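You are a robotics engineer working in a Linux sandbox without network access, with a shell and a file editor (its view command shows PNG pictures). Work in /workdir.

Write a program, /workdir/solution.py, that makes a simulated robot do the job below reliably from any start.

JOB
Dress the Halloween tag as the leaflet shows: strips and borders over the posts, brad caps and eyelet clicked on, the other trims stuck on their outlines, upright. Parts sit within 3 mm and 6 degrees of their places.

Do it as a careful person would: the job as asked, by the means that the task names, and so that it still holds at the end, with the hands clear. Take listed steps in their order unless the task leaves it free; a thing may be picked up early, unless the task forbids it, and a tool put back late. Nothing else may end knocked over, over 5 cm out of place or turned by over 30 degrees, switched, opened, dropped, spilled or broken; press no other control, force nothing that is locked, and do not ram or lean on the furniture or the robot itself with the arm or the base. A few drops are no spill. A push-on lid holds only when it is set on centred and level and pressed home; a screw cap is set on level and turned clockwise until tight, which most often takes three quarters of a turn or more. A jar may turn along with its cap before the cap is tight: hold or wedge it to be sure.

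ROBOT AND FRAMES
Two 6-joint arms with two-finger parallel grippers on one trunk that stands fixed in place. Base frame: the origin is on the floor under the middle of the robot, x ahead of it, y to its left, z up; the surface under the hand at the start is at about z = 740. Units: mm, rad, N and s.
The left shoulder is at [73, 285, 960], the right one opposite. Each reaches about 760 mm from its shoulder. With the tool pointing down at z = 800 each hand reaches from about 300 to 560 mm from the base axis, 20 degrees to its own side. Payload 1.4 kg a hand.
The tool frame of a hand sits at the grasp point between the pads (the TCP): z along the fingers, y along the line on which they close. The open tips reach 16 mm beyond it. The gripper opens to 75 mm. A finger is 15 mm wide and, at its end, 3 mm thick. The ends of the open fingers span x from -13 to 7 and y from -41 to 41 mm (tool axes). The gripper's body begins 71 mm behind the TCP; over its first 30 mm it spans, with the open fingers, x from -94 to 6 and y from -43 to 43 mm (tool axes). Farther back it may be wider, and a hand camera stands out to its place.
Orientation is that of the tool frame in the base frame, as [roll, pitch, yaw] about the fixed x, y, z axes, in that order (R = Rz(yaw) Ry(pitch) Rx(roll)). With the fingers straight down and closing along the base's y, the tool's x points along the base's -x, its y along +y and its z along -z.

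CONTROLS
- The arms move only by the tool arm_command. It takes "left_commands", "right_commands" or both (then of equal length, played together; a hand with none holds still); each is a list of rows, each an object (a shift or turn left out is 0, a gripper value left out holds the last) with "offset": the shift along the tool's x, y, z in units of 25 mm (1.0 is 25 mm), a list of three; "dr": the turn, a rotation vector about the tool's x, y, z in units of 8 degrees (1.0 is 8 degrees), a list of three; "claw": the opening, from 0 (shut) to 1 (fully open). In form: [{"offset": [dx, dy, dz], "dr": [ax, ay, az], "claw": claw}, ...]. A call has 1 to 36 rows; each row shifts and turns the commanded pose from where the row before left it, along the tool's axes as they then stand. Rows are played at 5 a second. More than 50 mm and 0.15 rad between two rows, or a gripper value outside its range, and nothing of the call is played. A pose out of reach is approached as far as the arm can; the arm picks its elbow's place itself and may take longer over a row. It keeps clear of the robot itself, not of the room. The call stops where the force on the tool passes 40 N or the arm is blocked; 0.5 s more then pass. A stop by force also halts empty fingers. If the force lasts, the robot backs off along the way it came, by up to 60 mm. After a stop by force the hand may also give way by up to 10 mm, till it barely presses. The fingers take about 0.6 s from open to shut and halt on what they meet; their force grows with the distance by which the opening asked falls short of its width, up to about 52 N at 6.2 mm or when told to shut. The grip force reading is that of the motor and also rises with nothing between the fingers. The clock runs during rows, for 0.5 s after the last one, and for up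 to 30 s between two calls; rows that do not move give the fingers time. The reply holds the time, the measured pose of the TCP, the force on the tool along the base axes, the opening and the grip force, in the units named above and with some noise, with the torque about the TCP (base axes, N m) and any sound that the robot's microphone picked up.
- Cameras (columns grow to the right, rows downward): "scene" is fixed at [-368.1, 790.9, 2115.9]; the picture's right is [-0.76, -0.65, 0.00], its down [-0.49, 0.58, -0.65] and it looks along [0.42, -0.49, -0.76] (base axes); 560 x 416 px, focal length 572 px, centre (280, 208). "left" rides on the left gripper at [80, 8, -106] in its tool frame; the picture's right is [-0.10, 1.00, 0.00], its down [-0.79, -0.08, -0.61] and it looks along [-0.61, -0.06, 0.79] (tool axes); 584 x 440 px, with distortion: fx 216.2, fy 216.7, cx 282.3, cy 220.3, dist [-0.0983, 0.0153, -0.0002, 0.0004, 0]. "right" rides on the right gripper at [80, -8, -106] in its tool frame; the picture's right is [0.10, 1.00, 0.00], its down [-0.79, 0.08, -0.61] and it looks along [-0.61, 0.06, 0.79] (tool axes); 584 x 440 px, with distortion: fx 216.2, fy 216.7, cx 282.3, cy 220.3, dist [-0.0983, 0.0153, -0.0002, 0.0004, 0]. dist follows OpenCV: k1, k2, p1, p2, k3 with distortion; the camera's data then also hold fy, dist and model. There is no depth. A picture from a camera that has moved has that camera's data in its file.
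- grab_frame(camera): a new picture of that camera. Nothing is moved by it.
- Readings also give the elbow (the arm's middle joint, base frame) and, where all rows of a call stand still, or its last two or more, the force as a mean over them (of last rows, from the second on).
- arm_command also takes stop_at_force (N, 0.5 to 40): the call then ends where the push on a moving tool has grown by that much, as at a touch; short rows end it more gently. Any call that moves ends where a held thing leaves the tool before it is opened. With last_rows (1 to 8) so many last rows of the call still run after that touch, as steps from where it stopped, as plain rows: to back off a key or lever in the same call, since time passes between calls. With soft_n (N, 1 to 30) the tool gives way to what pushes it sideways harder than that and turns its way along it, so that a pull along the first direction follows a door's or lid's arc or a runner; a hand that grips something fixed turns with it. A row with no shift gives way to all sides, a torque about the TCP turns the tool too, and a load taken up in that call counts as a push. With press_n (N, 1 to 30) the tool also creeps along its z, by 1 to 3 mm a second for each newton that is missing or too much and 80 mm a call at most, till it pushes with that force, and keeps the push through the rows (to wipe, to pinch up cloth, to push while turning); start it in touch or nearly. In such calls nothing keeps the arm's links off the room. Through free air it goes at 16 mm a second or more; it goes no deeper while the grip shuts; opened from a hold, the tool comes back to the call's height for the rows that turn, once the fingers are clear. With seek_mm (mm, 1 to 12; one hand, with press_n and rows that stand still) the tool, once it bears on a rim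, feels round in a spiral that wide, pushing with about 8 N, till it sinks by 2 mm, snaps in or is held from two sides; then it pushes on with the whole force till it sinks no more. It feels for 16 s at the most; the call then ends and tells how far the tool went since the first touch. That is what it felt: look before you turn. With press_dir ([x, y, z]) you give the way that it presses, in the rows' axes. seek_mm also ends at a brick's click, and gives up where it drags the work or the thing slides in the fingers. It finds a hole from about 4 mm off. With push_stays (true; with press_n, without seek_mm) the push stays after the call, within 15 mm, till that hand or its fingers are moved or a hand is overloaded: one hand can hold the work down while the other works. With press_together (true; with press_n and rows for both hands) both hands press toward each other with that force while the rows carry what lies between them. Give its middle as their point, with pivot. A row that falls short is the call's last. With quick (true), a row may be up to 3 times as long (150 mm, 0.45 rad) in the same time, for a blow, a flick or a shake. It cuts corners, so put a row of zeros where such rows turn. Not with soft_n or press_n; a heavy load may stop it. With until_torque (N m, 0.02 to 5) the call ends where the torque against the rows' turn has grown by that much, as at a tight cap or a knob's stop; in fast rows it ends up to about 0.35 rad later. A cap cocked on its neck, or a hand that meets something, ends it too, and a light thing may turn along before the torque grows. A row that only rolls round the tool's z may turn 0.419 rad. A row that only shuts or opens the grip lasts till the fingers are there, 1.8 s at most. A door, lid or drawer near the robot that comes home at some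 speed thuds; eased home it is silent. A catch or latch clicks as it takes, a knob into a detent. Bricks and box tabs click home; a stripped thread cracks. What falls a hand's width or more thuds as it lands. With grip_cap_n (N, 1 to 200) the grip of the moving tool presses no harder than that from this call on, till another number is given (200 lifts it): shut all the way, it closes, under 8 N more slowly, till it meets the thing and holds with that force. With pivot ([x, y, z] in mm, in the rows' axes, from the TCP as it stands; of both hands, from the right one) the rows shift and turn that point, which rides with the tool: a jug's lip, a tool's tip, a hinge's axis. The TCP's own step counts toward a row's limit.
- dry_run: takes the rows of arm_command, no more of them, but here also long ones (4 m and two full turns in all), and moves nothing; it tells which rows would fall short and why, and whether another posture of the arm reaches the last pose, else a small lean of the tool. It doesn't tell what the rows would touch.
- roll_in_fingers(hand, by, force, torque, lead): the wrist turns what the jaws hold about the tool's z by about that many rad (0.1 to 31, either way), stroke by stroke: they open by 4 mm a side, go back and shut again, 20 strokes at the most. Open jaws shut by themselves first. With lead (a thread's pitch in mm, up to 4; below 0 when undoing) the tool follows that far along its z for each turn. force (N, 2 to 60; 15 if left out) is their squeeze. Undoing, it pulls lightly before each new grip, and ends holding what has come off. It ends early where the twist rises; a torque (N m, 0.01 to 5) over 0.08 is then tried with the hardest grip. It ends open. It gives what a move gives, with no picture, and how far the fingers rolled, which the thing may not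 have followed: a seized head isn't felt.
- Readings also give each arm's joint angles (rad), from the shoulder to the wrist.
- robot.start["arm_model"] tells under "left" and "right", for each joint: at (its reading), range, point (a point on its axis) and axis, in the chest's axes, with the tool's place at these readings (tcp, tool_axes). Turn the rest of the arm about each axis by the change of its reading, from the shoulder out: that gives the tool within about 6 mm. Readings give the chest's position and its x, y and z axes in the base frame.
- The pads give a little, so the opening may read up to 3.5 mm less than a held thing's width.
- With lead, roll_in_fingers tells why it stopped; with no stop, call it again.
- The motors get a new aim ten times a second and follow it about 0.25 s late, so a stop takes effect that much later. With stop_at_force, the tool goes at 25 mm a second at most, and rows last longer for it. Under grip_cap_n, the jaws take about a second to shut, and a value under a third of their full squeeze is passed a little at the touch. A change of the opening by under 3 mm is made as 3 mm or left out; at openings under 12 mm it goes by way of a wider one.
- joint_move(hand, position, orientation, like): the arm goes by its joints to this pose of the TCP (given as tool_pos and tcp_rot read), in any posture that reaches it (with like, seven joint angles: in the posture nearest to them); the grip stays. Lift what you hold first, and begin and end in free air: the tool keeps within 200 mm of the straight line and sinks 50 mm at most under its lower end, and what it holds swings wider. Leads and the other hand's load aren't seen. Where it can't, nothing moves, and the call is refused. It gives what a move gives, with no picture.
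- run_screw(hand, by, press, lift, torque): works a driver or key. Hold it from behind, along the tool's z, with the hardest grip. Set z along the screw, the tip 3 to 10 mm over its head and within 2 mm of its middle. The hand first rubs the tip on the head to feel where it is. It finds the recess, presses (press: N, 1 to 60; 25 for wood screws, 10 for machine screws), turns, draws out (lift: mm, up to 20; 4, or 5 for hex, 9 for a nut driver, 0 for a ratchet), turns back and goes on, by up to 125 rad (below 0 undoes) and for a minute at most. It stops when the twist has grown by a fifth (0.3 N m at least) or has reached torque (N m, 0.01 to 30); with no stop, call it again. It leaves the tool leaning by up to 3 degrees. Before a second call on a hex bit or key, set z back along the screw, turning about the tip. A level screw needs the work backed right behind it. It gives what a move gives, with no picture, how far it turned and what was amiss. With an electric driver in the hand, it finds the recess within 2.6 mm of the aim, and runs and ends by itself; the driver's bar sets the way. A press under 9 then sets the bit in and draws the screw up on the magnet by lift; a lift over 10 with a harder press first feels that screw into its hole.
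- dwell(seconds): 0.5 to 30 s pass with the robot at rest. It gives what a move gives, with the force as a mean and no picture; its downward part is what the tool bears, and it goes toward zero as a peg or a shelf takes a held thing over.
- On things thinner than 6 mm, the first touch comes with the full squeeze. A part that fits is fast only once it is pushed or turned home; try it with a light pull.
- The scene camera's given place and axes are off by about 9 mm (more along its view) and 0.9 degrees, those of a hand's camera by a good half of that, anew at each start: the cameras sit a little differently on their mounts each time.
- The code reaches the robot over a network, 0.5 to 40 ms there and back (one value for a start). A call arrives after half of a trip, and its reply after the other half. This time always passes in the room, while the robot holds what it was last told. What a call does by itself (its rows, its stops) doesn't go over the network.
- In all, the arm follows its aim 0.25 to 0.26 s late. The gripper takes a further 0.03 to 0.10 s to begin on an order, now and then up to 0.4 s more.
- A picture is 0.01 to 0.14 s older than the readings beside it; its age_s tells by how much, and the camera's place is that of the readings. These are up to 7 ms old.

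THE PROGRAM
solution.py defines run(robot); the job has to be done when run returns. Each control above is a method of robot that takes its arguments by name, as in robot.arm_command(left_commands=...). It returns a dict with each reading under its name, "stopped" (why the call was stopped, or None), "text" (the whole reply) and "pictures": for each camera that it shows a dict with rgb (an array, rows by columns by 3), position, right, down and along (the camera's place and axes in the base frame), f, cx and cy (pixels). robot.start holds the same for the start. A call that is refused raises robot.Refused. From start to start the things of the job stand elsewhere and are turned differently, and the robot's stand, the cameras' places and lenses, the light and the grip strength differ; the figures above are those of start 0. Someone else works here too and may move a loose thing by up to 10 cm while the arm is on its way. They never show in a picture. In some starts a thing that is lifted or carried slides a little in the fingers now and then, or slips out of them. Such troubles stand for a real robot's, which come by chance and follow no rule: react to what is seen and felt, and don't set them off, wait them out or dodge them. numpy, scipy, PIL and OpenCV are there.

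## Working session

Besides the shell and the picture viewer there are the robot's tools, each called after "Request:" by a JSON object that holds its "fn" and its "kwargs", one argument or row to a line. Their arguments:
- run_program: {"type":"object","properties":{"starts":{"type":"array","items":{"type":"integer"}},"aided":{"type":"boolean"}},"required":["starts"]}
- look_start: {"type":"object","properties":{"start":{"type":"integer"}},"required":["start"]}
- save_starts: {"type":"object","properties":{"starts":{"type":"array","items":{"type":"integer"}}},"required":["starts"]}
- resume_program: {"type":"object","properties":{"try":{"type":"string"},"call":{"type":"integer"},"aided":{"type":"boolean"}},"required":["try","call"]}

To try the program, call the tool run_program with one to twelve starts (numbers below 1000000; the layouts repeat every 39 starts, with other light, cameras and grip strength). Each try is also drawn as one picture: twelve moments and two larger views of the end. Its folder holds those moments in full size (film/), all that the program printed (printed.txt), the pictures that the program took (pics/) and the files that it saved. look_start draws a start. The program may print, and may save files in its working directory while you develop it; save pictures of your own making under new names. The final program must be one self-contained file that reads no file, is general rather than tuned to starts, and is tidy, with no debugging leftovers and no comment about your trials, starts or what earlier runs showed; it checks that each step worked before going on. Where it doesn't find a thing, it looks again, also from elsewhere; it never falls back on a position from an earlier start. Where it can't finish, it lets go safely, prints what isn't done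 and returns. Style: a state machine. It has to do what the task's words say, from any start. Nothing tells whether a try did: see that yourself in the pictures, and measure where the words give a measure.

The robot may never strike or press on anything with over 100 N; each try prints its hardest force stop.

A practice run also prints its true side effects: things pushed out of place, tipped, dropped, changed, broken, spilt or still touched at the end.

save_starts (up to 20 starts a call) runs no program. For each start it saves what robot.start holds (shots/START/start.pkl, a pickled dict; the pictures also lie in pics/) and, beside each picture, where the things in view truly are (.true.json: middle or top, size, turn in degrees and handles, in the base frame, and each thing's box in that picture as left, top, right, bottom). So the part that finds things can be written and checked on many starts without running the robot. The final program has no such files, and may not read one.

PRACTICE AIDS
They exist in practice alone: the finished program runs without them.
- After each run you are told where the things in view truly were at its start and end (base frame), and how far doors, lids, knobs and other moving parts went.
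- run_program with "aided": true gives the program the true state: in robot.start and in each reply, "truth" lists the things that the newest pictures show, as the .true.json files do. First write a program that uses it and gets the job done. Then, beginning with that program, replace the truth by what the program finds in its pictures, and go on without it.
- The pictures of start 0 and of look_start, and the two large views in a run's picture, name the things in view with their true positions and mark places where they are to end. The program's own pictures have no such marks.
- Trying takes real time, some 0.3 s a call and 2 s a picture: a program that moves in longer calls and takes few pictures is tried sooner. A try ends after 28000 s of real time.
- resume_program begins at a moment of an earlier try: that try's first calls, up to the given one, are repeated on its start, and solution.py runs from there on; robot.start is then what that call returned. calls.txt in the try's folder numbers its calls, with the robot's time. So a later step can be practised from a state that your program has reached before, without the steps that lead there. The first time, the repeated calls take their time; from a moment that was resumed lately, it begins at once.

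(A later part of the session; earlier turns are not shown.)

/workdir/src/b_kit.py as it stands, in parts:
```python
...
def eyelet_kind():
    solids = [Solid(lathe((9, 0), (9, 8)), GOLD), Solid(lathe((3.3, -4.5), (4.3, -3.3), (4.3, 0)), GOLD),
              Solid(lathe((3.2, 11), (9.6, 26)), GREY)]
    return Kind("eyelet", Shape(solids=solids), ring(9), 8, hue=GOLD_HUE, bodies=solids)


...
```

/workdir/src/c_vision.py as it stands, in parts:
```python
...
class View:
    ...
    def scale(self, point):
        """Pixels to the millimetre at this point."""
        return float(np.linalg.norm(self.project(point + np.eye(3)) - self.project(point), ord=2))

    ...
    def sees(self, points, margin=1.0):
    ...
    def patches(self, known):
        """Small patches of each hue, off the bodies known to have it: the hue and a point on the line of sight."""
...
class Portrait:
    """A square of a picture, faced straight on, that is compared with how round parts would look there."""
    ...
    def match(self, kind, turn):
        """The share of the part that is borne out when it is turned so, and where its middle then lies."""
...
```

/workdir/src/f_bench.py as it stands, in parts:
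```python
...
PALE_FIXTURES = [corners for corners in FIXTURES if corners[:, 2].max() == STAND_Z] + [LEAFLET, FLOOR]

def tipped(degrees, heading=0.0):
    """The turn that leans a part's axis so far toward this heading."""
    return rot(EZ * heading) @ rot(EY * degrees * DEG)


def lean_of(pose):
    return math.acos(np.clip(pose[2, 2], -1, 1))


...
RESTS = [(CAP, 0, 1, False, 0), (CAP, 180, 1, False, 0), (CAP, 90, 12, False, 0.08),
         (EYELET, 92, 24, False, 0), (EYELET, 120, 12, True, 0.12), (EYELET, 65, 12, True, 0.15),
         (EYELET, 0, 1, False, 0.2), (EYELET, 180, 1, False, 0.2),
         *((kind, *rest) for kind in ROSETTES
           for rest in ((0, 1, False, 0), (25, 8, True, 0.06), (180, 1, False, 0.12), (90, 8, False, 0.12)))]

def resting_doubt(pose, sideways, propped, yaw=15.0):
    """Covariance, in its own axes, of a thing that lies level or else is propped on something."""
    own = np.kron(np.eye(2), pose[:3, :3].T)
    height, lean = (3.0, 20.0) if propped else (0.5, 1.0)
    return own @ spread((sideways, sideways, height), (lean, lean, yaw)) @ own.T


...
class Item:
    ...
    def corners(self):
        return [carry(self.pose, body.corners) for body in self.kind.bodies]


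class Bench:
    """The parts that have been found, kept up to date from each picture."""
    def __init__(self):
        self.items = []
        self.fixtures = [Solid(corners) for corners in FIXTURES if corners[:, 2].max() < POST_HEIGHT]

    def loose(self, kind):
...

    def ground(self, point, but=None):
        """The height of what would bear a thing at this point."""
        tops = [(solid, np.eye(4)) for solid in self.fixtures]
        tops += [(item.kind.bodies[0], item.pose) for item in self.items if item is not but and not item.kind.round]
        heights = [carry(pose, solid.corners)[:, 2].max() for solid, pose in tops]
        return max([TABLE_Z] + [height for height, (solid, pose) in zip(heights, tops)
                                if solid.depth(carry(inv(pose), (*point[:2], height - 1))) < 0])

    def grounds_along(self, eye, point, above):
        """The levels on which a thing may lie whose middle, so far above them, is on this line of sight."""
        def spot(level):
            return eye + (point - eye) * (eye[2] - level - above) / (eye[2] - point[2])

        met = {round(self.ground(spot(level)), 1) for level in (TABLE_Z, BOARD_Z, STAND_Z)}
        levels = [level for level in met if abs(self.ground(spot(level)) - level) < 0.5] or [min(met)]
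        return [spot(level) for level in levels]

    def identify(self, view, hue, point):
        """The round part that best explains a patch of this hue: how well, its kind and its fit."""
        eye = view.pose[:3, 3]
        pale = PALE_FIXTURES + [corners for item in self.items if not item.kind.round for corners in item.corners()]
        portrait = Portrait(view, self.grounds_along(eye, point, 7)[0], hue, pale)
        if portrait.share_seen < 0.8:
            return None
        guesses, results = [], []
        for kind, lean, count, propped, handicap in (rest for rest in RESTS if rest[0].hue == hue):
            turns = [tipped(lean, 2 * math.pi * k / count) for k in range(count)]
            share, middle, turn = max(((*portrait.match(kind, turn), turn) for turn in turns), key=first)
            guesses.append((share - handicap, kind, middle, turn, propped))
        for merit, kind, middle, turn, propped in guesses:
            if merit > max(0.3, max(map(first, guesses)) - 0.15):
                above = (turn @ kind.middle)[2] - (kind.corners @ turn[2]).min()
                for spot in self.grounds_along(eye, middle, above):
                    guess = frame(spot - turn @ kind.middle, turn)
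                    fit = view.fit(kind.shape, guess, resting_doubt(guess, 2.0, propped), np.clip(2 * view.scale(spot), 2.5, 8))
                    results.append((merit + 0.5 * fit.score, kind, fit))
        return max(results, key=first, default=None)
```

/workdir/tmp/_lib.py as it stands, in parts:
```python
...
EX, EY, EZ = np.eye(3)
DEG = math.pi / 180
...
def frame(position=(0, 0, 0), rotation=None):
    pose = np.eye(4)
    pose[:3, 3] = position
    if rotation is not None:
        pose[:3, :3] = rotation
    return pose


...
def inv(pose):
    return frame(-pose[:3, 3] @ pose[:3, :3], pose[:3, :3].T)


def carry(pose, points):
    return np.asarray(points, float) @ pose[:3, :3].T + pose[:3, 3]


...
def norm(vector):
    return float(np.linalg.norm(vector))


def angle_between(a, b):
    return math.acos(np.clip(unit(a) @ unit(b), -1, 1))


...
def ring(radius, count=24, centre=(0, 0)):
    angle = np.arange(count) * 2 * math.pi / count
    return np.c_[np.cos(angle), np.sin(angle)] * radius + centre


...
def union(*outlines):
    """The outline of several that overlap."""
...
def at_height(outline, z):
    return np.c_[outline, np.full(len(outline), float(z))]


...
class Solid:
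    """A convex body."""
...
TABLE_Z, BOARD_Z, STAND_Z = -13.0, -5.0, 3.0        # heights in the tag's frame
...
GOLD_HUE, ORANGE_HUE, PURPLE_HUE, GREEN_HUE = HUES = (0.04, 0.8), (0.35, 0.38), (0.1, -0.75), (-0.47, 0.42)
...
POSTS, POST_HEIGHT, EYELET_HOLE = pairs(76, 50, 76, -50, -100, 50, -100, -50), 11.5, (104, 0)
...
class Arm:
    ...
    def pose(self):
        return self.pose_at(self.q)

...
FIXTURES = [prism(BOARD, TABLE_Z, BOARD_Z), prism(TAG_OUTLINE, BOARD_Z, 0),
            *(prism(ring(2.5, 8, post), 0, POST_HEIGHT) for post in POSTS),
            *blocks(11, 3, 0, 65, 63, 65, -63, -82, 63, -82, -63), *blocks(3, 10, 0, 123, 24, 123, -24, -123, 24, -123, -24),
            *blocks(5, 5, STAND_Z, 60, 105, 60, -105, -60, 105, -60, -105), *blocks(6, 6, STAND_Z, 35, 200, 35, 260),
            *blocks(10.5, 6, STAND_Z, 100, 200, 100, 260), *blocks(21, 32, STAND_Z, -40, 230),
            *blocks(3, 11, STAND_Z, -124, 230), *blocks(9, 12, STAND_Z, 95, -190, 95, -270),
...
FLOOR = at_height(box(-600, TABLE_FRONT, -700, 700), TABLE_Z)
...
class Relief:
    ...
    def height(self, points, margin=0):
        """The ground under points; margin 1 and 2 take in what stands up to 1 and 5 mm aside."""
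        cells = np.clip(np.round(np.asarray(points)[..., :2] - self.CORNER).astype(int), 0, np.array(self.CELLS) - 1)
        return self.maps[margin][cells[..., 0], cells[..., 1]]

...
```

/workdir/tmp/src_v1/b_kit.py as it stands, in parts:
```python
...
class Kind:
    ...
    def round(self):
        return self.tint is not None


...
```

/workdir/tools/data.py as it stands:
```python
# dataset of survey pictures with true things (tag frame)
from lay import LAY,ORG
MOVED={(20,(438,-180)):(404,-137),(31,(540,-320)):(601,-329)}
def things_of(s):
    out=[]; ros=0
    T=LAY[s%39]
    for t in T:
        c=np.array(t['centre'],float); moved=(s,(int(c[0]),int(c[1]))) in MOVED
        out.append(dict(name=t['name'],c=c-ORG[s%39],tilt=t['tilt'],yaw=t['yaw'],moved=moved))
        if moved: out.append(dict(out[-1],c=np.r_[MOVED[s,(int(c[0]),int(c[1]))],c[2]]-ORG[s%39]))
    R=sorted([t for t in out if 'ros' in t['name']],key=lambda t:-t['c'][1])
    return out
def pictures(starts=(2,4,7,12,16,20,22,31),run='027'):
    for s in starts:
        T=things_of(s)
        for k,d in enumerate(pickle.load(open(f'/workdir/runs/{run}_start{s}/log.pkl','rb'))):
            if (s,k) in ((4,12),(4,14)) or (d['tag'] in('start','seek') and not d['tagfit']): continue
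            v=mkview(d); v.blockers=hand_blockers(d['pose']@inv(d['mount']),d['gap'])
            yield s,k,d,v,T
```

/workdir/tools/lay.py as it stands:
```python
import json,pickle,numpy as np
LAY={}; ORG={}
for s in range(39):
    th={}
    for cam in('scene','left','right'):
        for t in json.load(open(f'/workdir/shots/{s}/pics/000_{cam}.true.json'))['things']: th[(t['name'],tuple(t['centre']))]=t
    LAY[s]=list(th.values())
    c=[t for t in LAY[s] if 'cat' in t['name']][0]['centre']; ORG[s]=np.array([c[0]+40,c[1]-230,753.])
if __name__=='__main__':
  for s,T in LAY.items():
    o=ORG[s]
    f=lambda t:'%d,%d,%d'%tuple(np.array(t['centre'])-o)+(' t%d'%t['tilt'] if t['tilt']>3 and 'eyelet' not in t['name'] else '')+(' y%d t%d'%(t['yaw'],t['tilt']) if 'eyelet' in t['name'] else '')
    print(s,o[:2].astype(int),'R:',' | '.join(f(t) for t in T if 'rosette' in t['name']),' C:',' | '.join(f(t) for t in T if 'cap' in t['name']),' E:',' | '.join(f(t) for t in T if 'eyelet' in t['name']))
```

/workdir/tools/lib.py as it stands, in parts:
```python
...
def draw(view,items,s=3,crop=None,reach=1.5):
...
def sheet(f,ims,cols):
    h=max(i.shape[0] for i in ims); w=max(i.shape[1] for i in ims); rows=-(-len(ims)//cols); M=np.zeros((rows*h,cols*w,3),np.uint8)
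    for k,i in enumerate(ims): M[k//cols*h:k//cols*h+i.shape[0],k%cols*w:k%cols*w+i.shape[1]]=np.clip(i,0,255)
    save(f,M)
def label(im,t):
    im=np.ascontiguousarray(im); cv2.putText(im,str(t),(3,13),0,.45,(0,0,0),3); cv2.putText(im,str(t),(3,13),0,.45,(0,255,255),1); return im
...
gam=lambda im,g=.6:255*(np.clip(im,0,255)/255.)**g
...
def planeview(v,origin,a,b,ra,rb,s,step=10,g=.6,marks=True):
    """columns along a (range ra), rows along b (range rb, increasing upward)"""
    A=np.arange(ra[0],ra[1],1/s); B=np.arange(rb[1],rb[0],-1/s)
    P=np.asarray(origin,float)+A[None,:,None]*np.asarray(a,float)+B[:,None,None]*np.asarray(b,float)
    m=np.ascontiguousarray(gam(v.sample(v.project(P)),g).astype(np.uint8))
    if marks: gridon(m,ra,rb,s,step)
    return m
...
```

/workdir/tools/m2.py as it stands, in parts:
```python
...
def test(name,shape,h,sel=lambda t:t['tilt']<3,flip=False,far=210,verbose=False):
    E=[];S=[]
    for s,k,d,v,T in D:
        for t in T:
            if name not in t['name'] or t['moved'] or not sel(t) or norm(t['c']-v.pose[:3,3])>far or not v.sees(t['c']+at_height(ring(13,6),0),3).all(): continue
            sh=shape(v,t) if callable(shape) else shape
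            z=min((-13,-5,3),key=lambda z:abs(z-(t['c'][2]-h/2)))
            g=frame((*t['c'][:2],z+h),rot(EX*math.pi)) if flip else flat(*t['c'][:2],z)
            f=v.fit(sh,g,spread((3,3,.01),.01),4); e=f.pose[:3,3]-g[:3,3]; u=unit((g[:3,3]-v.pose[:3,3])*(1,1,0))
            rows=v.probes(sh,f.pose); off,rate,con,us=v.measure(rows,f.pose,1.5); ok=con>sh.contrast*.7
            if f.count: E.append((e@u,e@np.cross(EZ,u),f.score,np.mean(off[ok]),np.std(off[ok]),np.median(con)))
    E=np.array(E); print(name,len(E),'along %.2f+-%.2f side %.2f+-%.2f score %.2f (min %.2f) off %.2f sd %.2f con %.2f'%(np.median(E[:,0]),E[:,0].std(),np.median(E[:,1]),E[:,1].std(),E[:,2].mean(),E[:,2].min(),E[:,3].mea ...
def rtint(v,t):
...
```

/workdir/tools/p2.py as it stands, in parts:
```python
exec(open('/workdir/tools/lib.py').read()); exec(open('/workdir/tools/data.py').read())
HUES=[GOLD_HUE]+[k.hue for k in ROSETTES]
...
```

View /workdir/tmp/a.png

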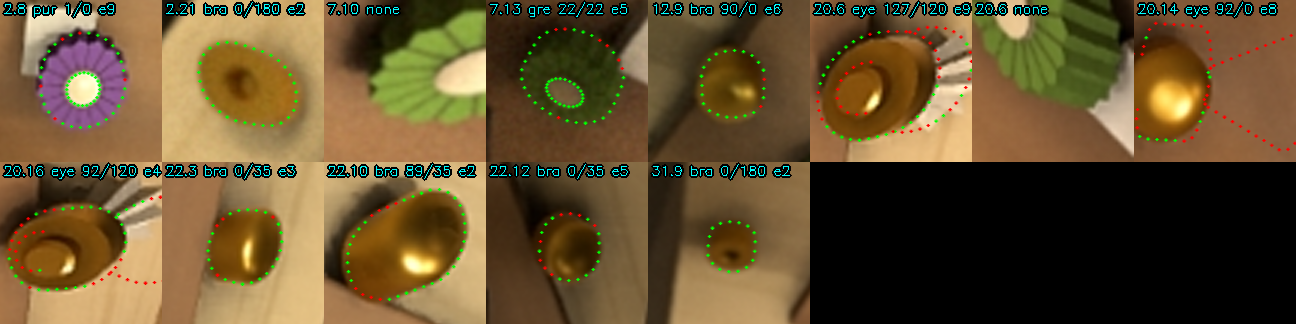

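```bash
cd /workdir; python3 - <<'E'
p='src/f_bench.py'; s=open(p).read()
a=s.index("    def grounds_along")
s=s[:a]+'''    def grounds_along(self, eye, point, above):
        """The levels on which a thing may lie whose middle, so far above them, is on this line of sight."""
        def near(level):
            spot = sighted(eye, point, level + above)
            return {round(self.ground(spot[:2] + offset)) for offset in ring(3, 4)}

        met = set.union(*map(near, (TABLE_Z, BOARD_Z, STAND_Z)))
        return [level for level in met if level in near(level)] or [min(met)]

    def identify(self, view, hue, point):
        """The round part that best explains a patch of this hue: how well, its kind and its fit; or None."""
        eye, guesses, results = view.pose[:3, 3], [], []
        pale = PALE_FIXTURES + [corners for item in self.items if not item.kind.round for corners in item.corners()]
        for level in self.grounds_along(eye, point, 7):
            portrait = Portrait(view, sighted(eye, point, level + 7), hue, pale)
            for kind, lean, count, propped, handicap in RESTS:
                if kind.hue == hue and portrait.share_seen > 0.85:
                    turns = [tipped(lean, 2 * math.pi * k / count) for k in range(count)]
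                    share, middle, turn = max(((*portrait.match(kind, turn), turn) for turn in turns), key=first)
                    middle = sighted(eye, middle, level + ((kind.middle - kind.corners) @ turn[2]).max())
                    guesses.append((share - handicap, kind, frame(middle - turn @ kind.middle, turn), propped))
        for merit, kind, guess, propped in guesses:
            if merit > max(0.4, max(map(first, guesses)) - 0.15):
                reach = np.clip(2 * view.scale(guess[:3, 3]), 2.5, 8)
                fit = view.fit(kind.shape, guess, resting_doubt(guess, 2.0, propped), reach)
                if fit.score > 0.3 and merit + 0.5 * fit.score > 0.85:
                    results.append((merit + 0.5 * fit.score, kind, fit))
        return max(results, key=first, default=None)
'''
s=s.replace("def resting_doubt",'''def sighted(eye, point, height):
    """Where the line of sight through a point has this height."""
    return eye + (point - eye) * (eye[2] - height) / (eye[2] - point[2])


def resting_doubt''')
a=s.index("    def ground(self"); b=s.index("    def grounds_along")
s=s[:a]+'''    def ground(self, point, but=None):
        """The height of what would bear a thing at this point."""
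        flats = [corners for item in self.items if item is not but and not item.kind.round for corners in item.corners()]
        tops = FIXTURE_TOPS + [top_of(corners) for corners in flats]
        spot = float(point[0]), float(point[1])
        return max([TABLE_Z] + [height for height, outline in tops if cv2.pointPolygonTest(outline, spot, False) > 0])

'''+s[b:]
s=s.replace("        self.fixtures = [Solid(corners) for corners in FIXTURES if corners[:, 2].max() < POST_HEIGHT]\n","")
s=s.replace("def tipped(",'''def top_of(corners):
    return float(corners[:, 2].max()), cv2.convexHull(np.float32(corners[:, :2]))


FIXTURE_TOPS = [top_of(corners) for corners in FIXTURES if corners[:, 2].max() < POST_HEIGHT]


def tipped(''')
open(p,'w').write(s)
E
python3 tools/p2.py 300 0.85 | cut -c1-400
cat > tools/p4.py <<'E'
exec(open('/workdir/tools/lib.py').read()); exec(open('/workdir/tools/data.py').read())
B=Bench(); ims=[]
for s,k,d,v,T in pictures():
    t=[t for t in T if 'eye' in t['name']][0]
    if norm(t['c']-v.pose[:3,3])<190 and v.sees(t['c']+at_height(ring(16,8),0)).all():
        known={GOLD_HUE:[FLOOR]}; F=[p for h,p in v.patches(known) if angle_between(p-v.pose[:3,3],t['c']-v.pose[:3,3])<.1]
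        r=F and B.identify(v,GOLD_HUE,F[0])
        if r:
            f=r[2]; e=carry(inv(f.pose),t['c']); print(s,k,r[1].name,'true centre in own frame',e,'lean',round(lean_of(f.pose)/DEG),t['tilt'],'az',round(math.atan2(f.pose[1,2],f.pose[0,2])/DEG),'score %.2f'%f.score,d['tagfit'] and d['tagfit'][1])
            v.rgb=gam(v.rgb); ims.append(draw(v,[(r[1].shape,f.pose)],3,(80,80)))
sheet('/workdir/tmp/a.png',ims[:15],5)
E
python3 tools/p4.py
```

```text
ms 68.46123108497034 715
false 0 []
cap 0 170 47 found 47 right 46 err med 0.8 max 2.4 score med 1.46 min 1.01
cap 170 230 72 found 72 right 68 err med 0.5 max 8.4 score med 1.43 min 1.11
cap 230 300 76 found 76 right 72 err med 0.7 max 13.1 score med 1.38 min 0.88
cap 300 450 2 found 2 right 2 err med 1.0 max 1.6 score med 1.44 min 1.35
ros 0 170 41 found 41 right 41 err med 0.7 max 4.6 score med 1.38 min 1.18
ros 170 230 81 found 81 right 81 err med 0.7 max 10.5 score med 1.34 min 0.85
ros 230 300 81 found 81 right 80 err med 0.8 max 13.3 score med 1.29 min 0.91
eye 0 170 11 found 11 right 11 err med 1.7 max 9.3 score med 1.86 min 1.59
eye 170 230 18 found 18 right 17 err med 1.4 max 4.9 score med 1.78 min 1.38
eye 230 300 15 found 15 right 14 err med 1.9 max 3.6 score med 1.69 min 1.29
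eye 300 450 1 found 1 right 1 err med 1.3 max 1.3 score med 2.00 min 2.00
2.21:cap180>bra0 20.16:eye120>eye92 22.3:cap35>bra0 22.10:cap35>bra89 22.12:cap35>bra0 31.9:cap180>bra0
2 10 eyelet true centre in own frame [ 1.21  1.59 11.7 ] lean 91 92 az -1 score 0.63 330
2 12 eyelet true centre in own frame [ 0.92 -0.69 11.36] lean 91 92 az -3 score 0.61 265
4 9 eyelet true centre in own frame [ 1.01  0.31 13.22] lean 92 92 az 64 score 0.56 272
4 10 eyelet true centre in own frame [ 0.85  0.47 12.35] lean 92 92 az 65 score 0.67 309
7 16 eyelet true centre in own frame [ 1.08  0.55 12.5 ] lean 92 92 az 56 score 0.61 335
12 13 eyelet true centre in own frame [0.94 0.52 9.63] lean 92 92 az -120 score 0.55 None
12 15 eyelet true centre in own frame [0.62 0.46 9.69] lean 93 92 az -121 score 0.60 112
16 11 eyelet true centre in own frame [ 0.78  0.22 12.12] lean 91 92 az 107 score 0.47 572
16 12 eyelet true centre in own frame [ 1.02 -0.81 12.07] lean 92 92 az 106 score 0.47 442
16 13 eyelet true centre in own frame [ 0.29  0.08 11.28] lean 92 92 az 108 score 0.57 581
16 14 eyelet true centre in own frame [ 1.08 -0.53 11.69] lean 92 92 az 105 score 0.57 192
20 17 eyelet true centre in own frame [ 7.67 -4.21 14.06] lean 115 120 az 155 score 0.54 150
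22 9 eyelet true centre in own frame [ 0.99  1.28 11.98] lean 92 92 az 0 score 0.58 93
31 14 eyelet true centre in own frame [1.18 1.38 9.9 ] lean 92 92 az -18 score 0.47 None
```

View /workdir/tmp/a.png

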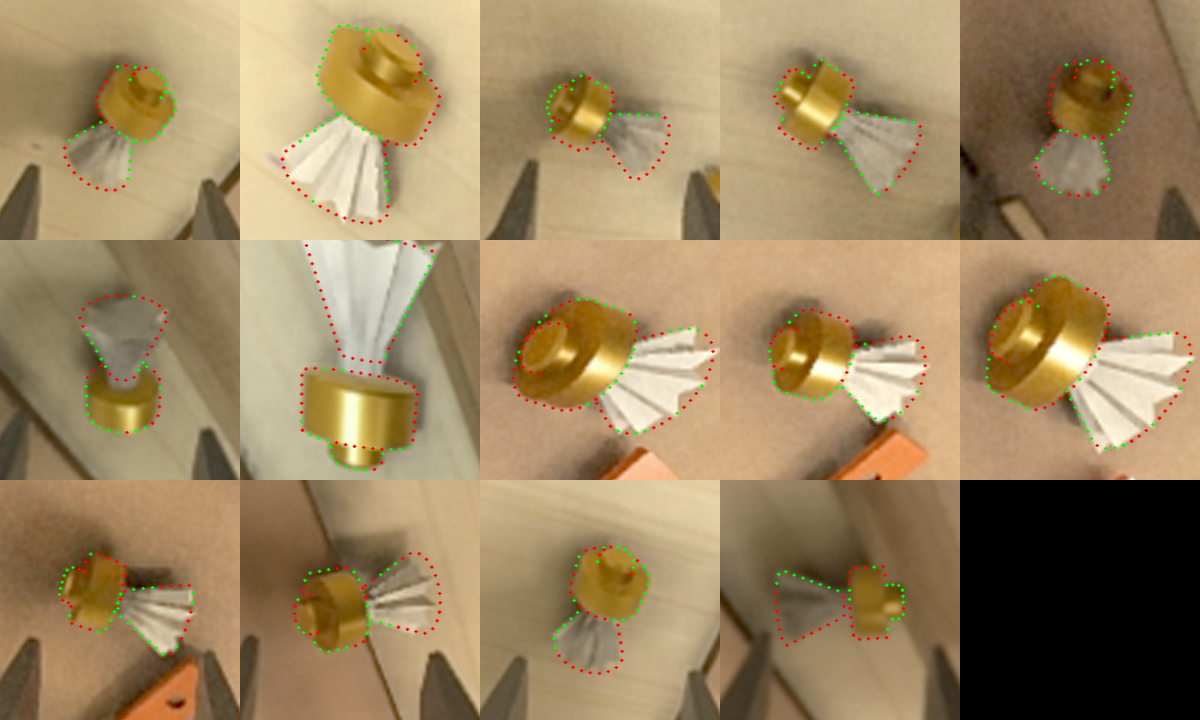

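```bash
cd /workdir; sed -i 's/Solid(lathe((9, 0), (9, 8)), GOLD)/Solid(lathe((8.8, 0), (8.8, 8)), GOLD)/; s/Solid(lathe((3.2, 11), (9.6, 26)), GREY)/Solid(lathe((2.6, 8.5), (9.3, 25)), GREY)/' src/b_kit.py; python3 tools/p4.py | cut -c1-100
cat > tmp/w.py <<'E'
exec(open('/workdir/tools/lib.py').read()); exec(open('/workdir/tools/data.py').read())
ims=[]
for s,k,d,v,T in pictures():
    if (s,k) in ((2,9),(2,2),(7,10),(4,8),(22,9),(22,8)):
        ims.append(label(planeview(v,(0,0,-13),-EY,EX,(300,600),(80,380),1.3,50),'      %d.%d eye %s'%(s,k,v.pose[:3,3].round())))
sheet('/workdir/tmp/a.png',ims,3)
E
python3 tmp/w.py
```

```text
2 10 eyelet true centre in own frame [ 0.8   1.29 11.51] lean 91 92 az -1 score 0.64 330
2 12 eyelet true centre in own frame [ 0.2  -0.26 10.91] lean 91 92 az -3 score 0.72 265
4 9 eyelet true centre in own frame [ 0.7   0.65 13.09] lean 92 92 az 63 score 0.53 272
4 10 eyelet true centre in own frame [ 0.81  0.34 12.16] lean 92 92 az 64 score 0.86 309
7 16 eyelet true centre in own frame [ 0.79  0.6  12.01] lean 92 92 az 54 score 0.63 335
12 13 eyelet true centre in own frame [0.73 0.42 9.84] lean 92 92 az -121 score 0.71 None
12 15 eyelet true centre in own frame [0.81 0.46 9.49] lean 93 92 az -120 score 0.64 112
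16 11 eyelet true centre in own frame [ 0.53  0.32 11.83] lean 92 92 az 105 score 0.62 572
16 12 eyelet true centre in own frame [ 0.29 -0.2  11.49] lean 92 92 az 107 score 0.61 442
16 13 eyelet true centre in own frame [ 1.06  0.12 11.54] lean 90 92 az 107 score 0.63 581
16 14 eyelet true centre in own frame [ 0.78 -0.71 11.55] lean 92 92 az 104 score 0.56 192
20 17 eyelet true centre in own frame [ 5.47 -5.06 13.75] lean 115 120 az 155 score 0.59 150
22 9 eyelet true centre in own frame [ 0.77  1.04 11.57] lean 91 92 az -1 score 0.55 93
31 14 eyelet true centre in own frame [0.91 1.15 9.83] lean 92 92 az -17 score 0.49 None
```

View /workdir/tmp/a.png

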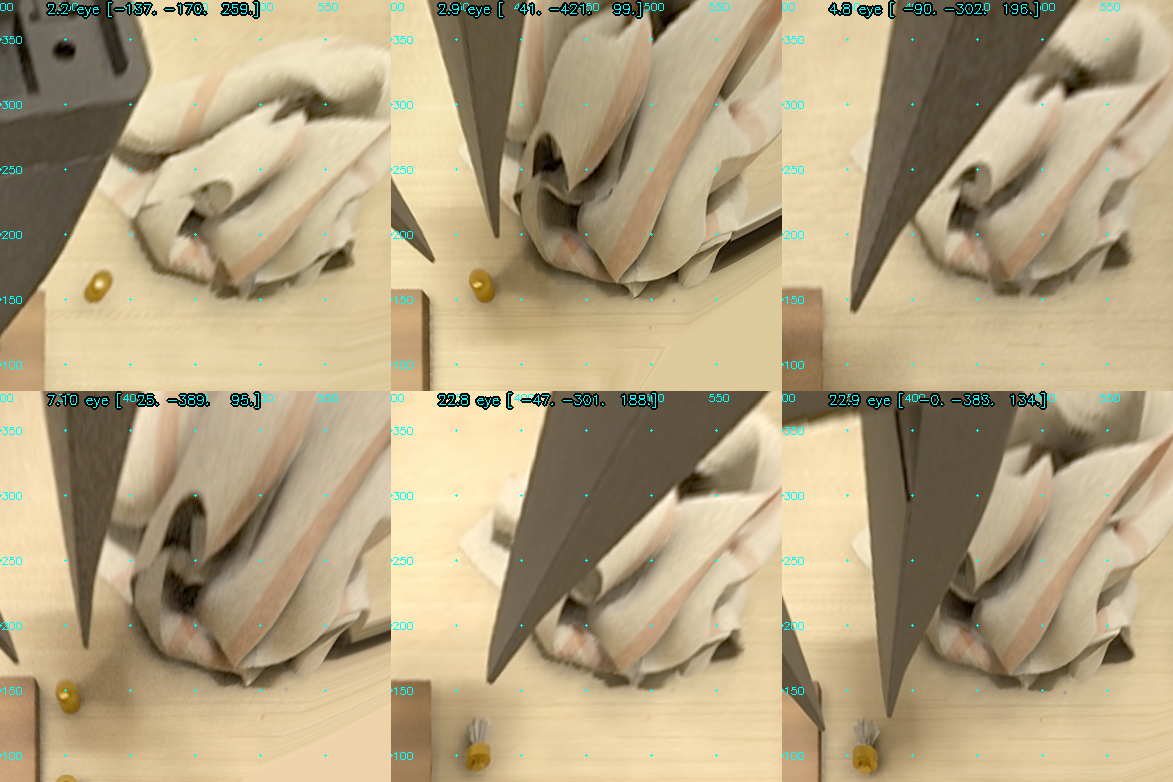

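```bash
cd /workdir; wc -c dev/*.py | tail -20; cat dev/x2.py | cut -c1-330; echo ------; cat dev/e8.py | cut -c1-330
```

```text
 2393 dev/e10.py
  928 dev/e11.py
 3619 dev/e12.py
 1176 dev/e2.py
 1837 dev/e3.py
  958 dev/e4.py
 1806 dev/e5.py
  850 dev/e6.py
 4662 dev/e7.py
 2821 dev/e8.py
 2850 dev/e9.py
18224 dev/state.py
 3717 dev/x1.py
 4171 dev/x2.py
 2763 dev/xlib.py
52775 total
ORIGIN=np.array([390,-15,753]); D6=np.array([1,1,1,57.3,57.3,57.3])
def grasp(yaw,tilt,gx,gy,tipz,roll=0):
    R=tool_turn(yaw*DEG,tilt*DEG,roll*DEG); return frame(np.array([gx,gy,tipz+tipdrop(R)])-R@(0,0,TIP)*(1,1,0),R)
def pick(arm,kind,pose,G,width,name,force=15):
    print('==',kind.name); z=pose[2,3]
    move(arm,shifted(pose@G,EZ*22),claw=width+14,shake=True,via=50)
    v=look(arm,'over '+name); f=v.fit(kind.shape,pose,spread((4,4,.5),(.5,.5,3)),7); print('  part %.2f'%f.score,untwist(f.pose)*D6); pose=flat(*f.pose[:2,3],z,0 if kind.round else yaw_of(f.pose))
    sink(arm,pose@G,2.5); steer(arm,pose@G,1.2,.6)
    v=look(arm,'at '+name); f=v.fit(kind.shape,pose,spread((2,2,.5),(.5,.5,2)),4)
    before=arm.pose; claw(arm,0,5,grip_cap_n=force)
    held=inv(arm.pose)@f.pose; held[1,3]=inv(G)[1,3]
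    move(arm,shifted(arm.pose,EZ*25)); return inhand(arm,kind,held,name,spread((1.5,1.5,.7),2))[0]
def inhand(arm,kind,held,name,cov):
    v=look(arm,'held '+name); f=v.fit(kind.shape,v.pose@inv(arm.mount())@held,cov,5); new=arm.mount()@inv(v.pose)@f.pose
    print('  held %.2f'%f.score,untwist(inv(held)@new)*D6); LOG[-1]['part']=f.pose; return new,f
def bring(arm,kind,held,target,name,above):
    move(arm,shifted(target,EZ*(above+9))@inv(held),shake=True,via=50); held,f=inhand(arm,kind,held,name,spread(.4,.5))
    pts=carry(held,at_height(kind.outline[::max(1,len(kind.outline)//4)],0)); hover=shifted(target,EZ*above)
    sink(arm,hover@inv(held)); steer(arm,hover@inv(held),.9,1.2,6,pts); look(arm,'hover '+name)
    steer(arm,hover@inv(held),.7,1.2,8,pts); return held
def finish(arm,kind,target,width,name):
    claw(arm,width+7); move(arm,shifted(arm.pose,EZ*35)); v=look(arm,'after '+name); f=v.fit(kind.shape,target,spread((2,2,.5),(1,1,2)),5); print('  final %.2f'%f.score,untwist(inv(target)@f.pose)*D6); truth(arm,name)
def do(arm,kind,home,target,yaw,tilt,grip,tipz,posts,name,z=3,yaw2=0):
    held=pick(arm,kind,flat(*home,z),grasp(yaw,tilt,*grip[:2],tipz),grip[3],name); target=target@flat(0,0,0,yaw2*DEG)
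    held=bring(arm,kind,held,target,name,(POST_HEIGHT-target[2,3]+2) if posts else 2.5)
    sink(arm,shifted(target,EZ*(2 if posts else -1))@inv(held),1.0); print('  down',untwist(inv(target)@arm.pose@held)*D6,sound(arm))
    look(arm,'down '+name,learn=False)
    if not posts:
        q=push(arm,[2,4,4]); push(arm,[8,8],q); push(arm,[4,1,1],q)
    finish(arm,kind,target,grip[3],name)
def cap(arm,home,z,post,yaw,tilt,yaw2,how):
    name='cap'; held=pick(arm,CAP,flat(*home,z),grasp(yaw,tilt,0,0,2.5),16,name,30)
    up=held[:3,2]; target=flat(*post,6,(yaw2-yaw)*DEG); held=bring(arm,CAP,held,target,name,7.5)
    sink(arm,shifted(target,EZ*1)@inv(held),1.0); print('  down',untwist(inv(target)@arm.pose@held)*D6,sound(arm)); look(arm,'down cap',learn=False)
    if how==0:
        q=arm.q.copy()
        for F in (4,8,12,16,20,25,30):
            push(arm,[F,F],q)
        look(arm,'pressed cap',learn=False); push(arm,[15,5,0],q)
    else:
        d=(arm.pose[:3,:3].T@-EZ).tolist()
        arm.note(arm.robot.arm_command(**{arm.side+'_commands':[{}]*3},press_n=25,seek_mm=4,press_dir=d)); print('  seek',untwist(inv(target)@arm.pose@held)*D6,arm.reply['stopped'],sound(arm),arm.reply[arm.side+'_force']); look(arm,'pressed cap',learn=False); arm.aim=arm.q.copy()
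    finish(arm,CAP,target,16,name)
def pull(arm,top=14):
    q=arm.q.copy(); z0=arm.pose[2,3]; T,ax,pt=links(arm.sign,q); Jv=np.cross(ax,carry(T,(0,0,10))-pt); out=[]
    for F in range(2,top+1,2):
        arm.play([q+Jv@(EZ*F)/STIFFNESS]*2); out.append((F,round(arm.pose[2,3]-z0,1),arm.reply[arm.side+'_force'][2],*sound(arm)))
        if arm.pose[2,3]-z0>7: break
    print('  pull',[tuple(map(str,o)) for o in out]); return arm.pose[2,3]-z0>7
def shove(arm,d,top=12):
    q=arm.q.copy(); p0=arm.pose[:3,3]; T,ax,pt=links(arm.sign,q); Jv=np.cross(ax,carry(T,(0,0,10))-pt); out=[]
    a=arm.pose
    for k in range(1,top):
        arm.play([arm.joints_for(shifted(a,np.array(d)*k*1.5))]*2); out.append('%.1f/%.1f%s'%((arm.pose[:3,3]-p0)@d,np.dot(arm.reply[arm.side+'_force'],d),sound(arm) or ''))
        if (arm.pose[:3,3]-p0)@d>10: break
    print('  shove',out)
------
def lying(p,az):
    R=rot(EZ*az*DEG)@rot(EY*90*DEG); return frame(np.array(p)-R@(0,0,4),R)
def refit(arm,pose,tag,cov=spread((.7,3,3),(10,2,1))):
    v=look(arm,tag); f=v.fit(EYELET.shape,pose,cov,8); print('  eyelet %.2f'%f.score,carry(f.pose,(0,0,4)),f.pose[:3,2]); LOG[-1]['part']=f.pose; return f.pose
def at(p,yaw,tilt,c):
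    R=tool_turn(yaw*DEG,tilt*DEG); return frame(np.array(p)-R@c,R)
def run(robot):
    L,R=restore(robot)
    try:
        pose=lying((-126,-299.5,4),-170)
        move(R,shifted(at((-126,-299.5,4),10,0,(0,0,10)),EZ*25),claw=34,shake=True,via=70); pose=refit(R,pose,'over eyelet')
        c=carry(pose,(0,0,4)); az=math.degrees(math.atan2(pose[1,2],pose[0,2])); G=at((*c[:2],4),az+180,0,(0,0,10))
        sink(R,G,2.5); steer(R,G,1,1); pose=refit(R,pose,'at eyelet'); claw(R,0,5,grip_cap_n=15); held=inv(R.pose)@pose; held[1,3]=0
        move(R,shifted(R.pose,EZ*30)); goal=lying((-130,-300,4),85); goal=at((-130,-300,4.5),-95,0,(0,0,10))
        move(R,shifted(goal,EZ*20),shake=True); sink(R,goal,2); claw(R,34); pose=R.pose@held; move(R,shifted(R.pose,EZ*30)); pose=refit(R,pose,'laid eyelet')
        c=carry(pose,(0,0,4)); az=math.degrees(math.atan2(pose[1,2],pose[0,2])); G=at((*c[:2],4),az,-33,(3.5,0,13))
        move(R,P((-110,-280,70),0,0)); move(R,shifted(G,EZ*25),shake=True,via=70); pose=refit(R,pose,'over eyelet')
        c=carry(pose,(0,0,4)); az=math.degrees(math.atan2(pose[1,2],pose[0,2])); G=at((*c[:2],4),az,-33,(3.5,0,13))
        sink(R,G,2.5); steer(R,G,.8,.8); pose=refit(R,pose,'at eyelet'); claw(R,0,5,grip_cap_n=20); held=inv(R.pose)@pose; held[1,3]=0
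        move(R,shifted(R.pose,EZ*40)); held,f=inhand(R,EYELET,held,'eyelet',spread(1.5,4))
        up=held[:3,2]; print('up in tool',up,'origin',held[:3,3]); c=held[:3,3]
        move(R,at((-20,-150,70),45,10,c)); hover=at((104,0,7),40,49,c)
        move(R,shifted(hover,EZ*18),shake=True); held,f=inhand(R,EYELET,held,'eyelet',spread(.5,2)); c=carry(held,(0,0,-4)); hover=at((104,0,2.5),40,49,c)
        sink(R,hover); steer(R,hover,.8,1); look(R,'hover eyelet'); steer(R,hover,.7,1); print('lean',(R.pose@held)[:3,2])
        sink(R,shifted(hover,EZ*-6.5),1); print('down',(R.pose@held)[:3,3],R.reply['right_force'],R.reply['right_ft_torque']); look(R,'down eyelet',learn=False); truth(R,'eyelet')
        q=R.q.copy()
        for F in (4,8,12,16,20,25):
            push(R,[F,F],q)
            if 'snap' in R.reply['text']: break
        look(R,'pressed eyelet',learn=False); truth(R,'eyelet'); push(R,[F/2,0],q); claw(R,34); move(R,shifted(R.pose,(-15,-12,35))); look(R,'after eyelet'); truth(R,'eyelet')
        move(R,P((90,-10,50),30,10),shake=True); look(R,'after eyelet')
        move(R,P((90,-10,50),90,10),shake=True); look(R,'after eyelet')
    finally:
        pickle.dump(LOG,open('log.pkl','wb'))
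```

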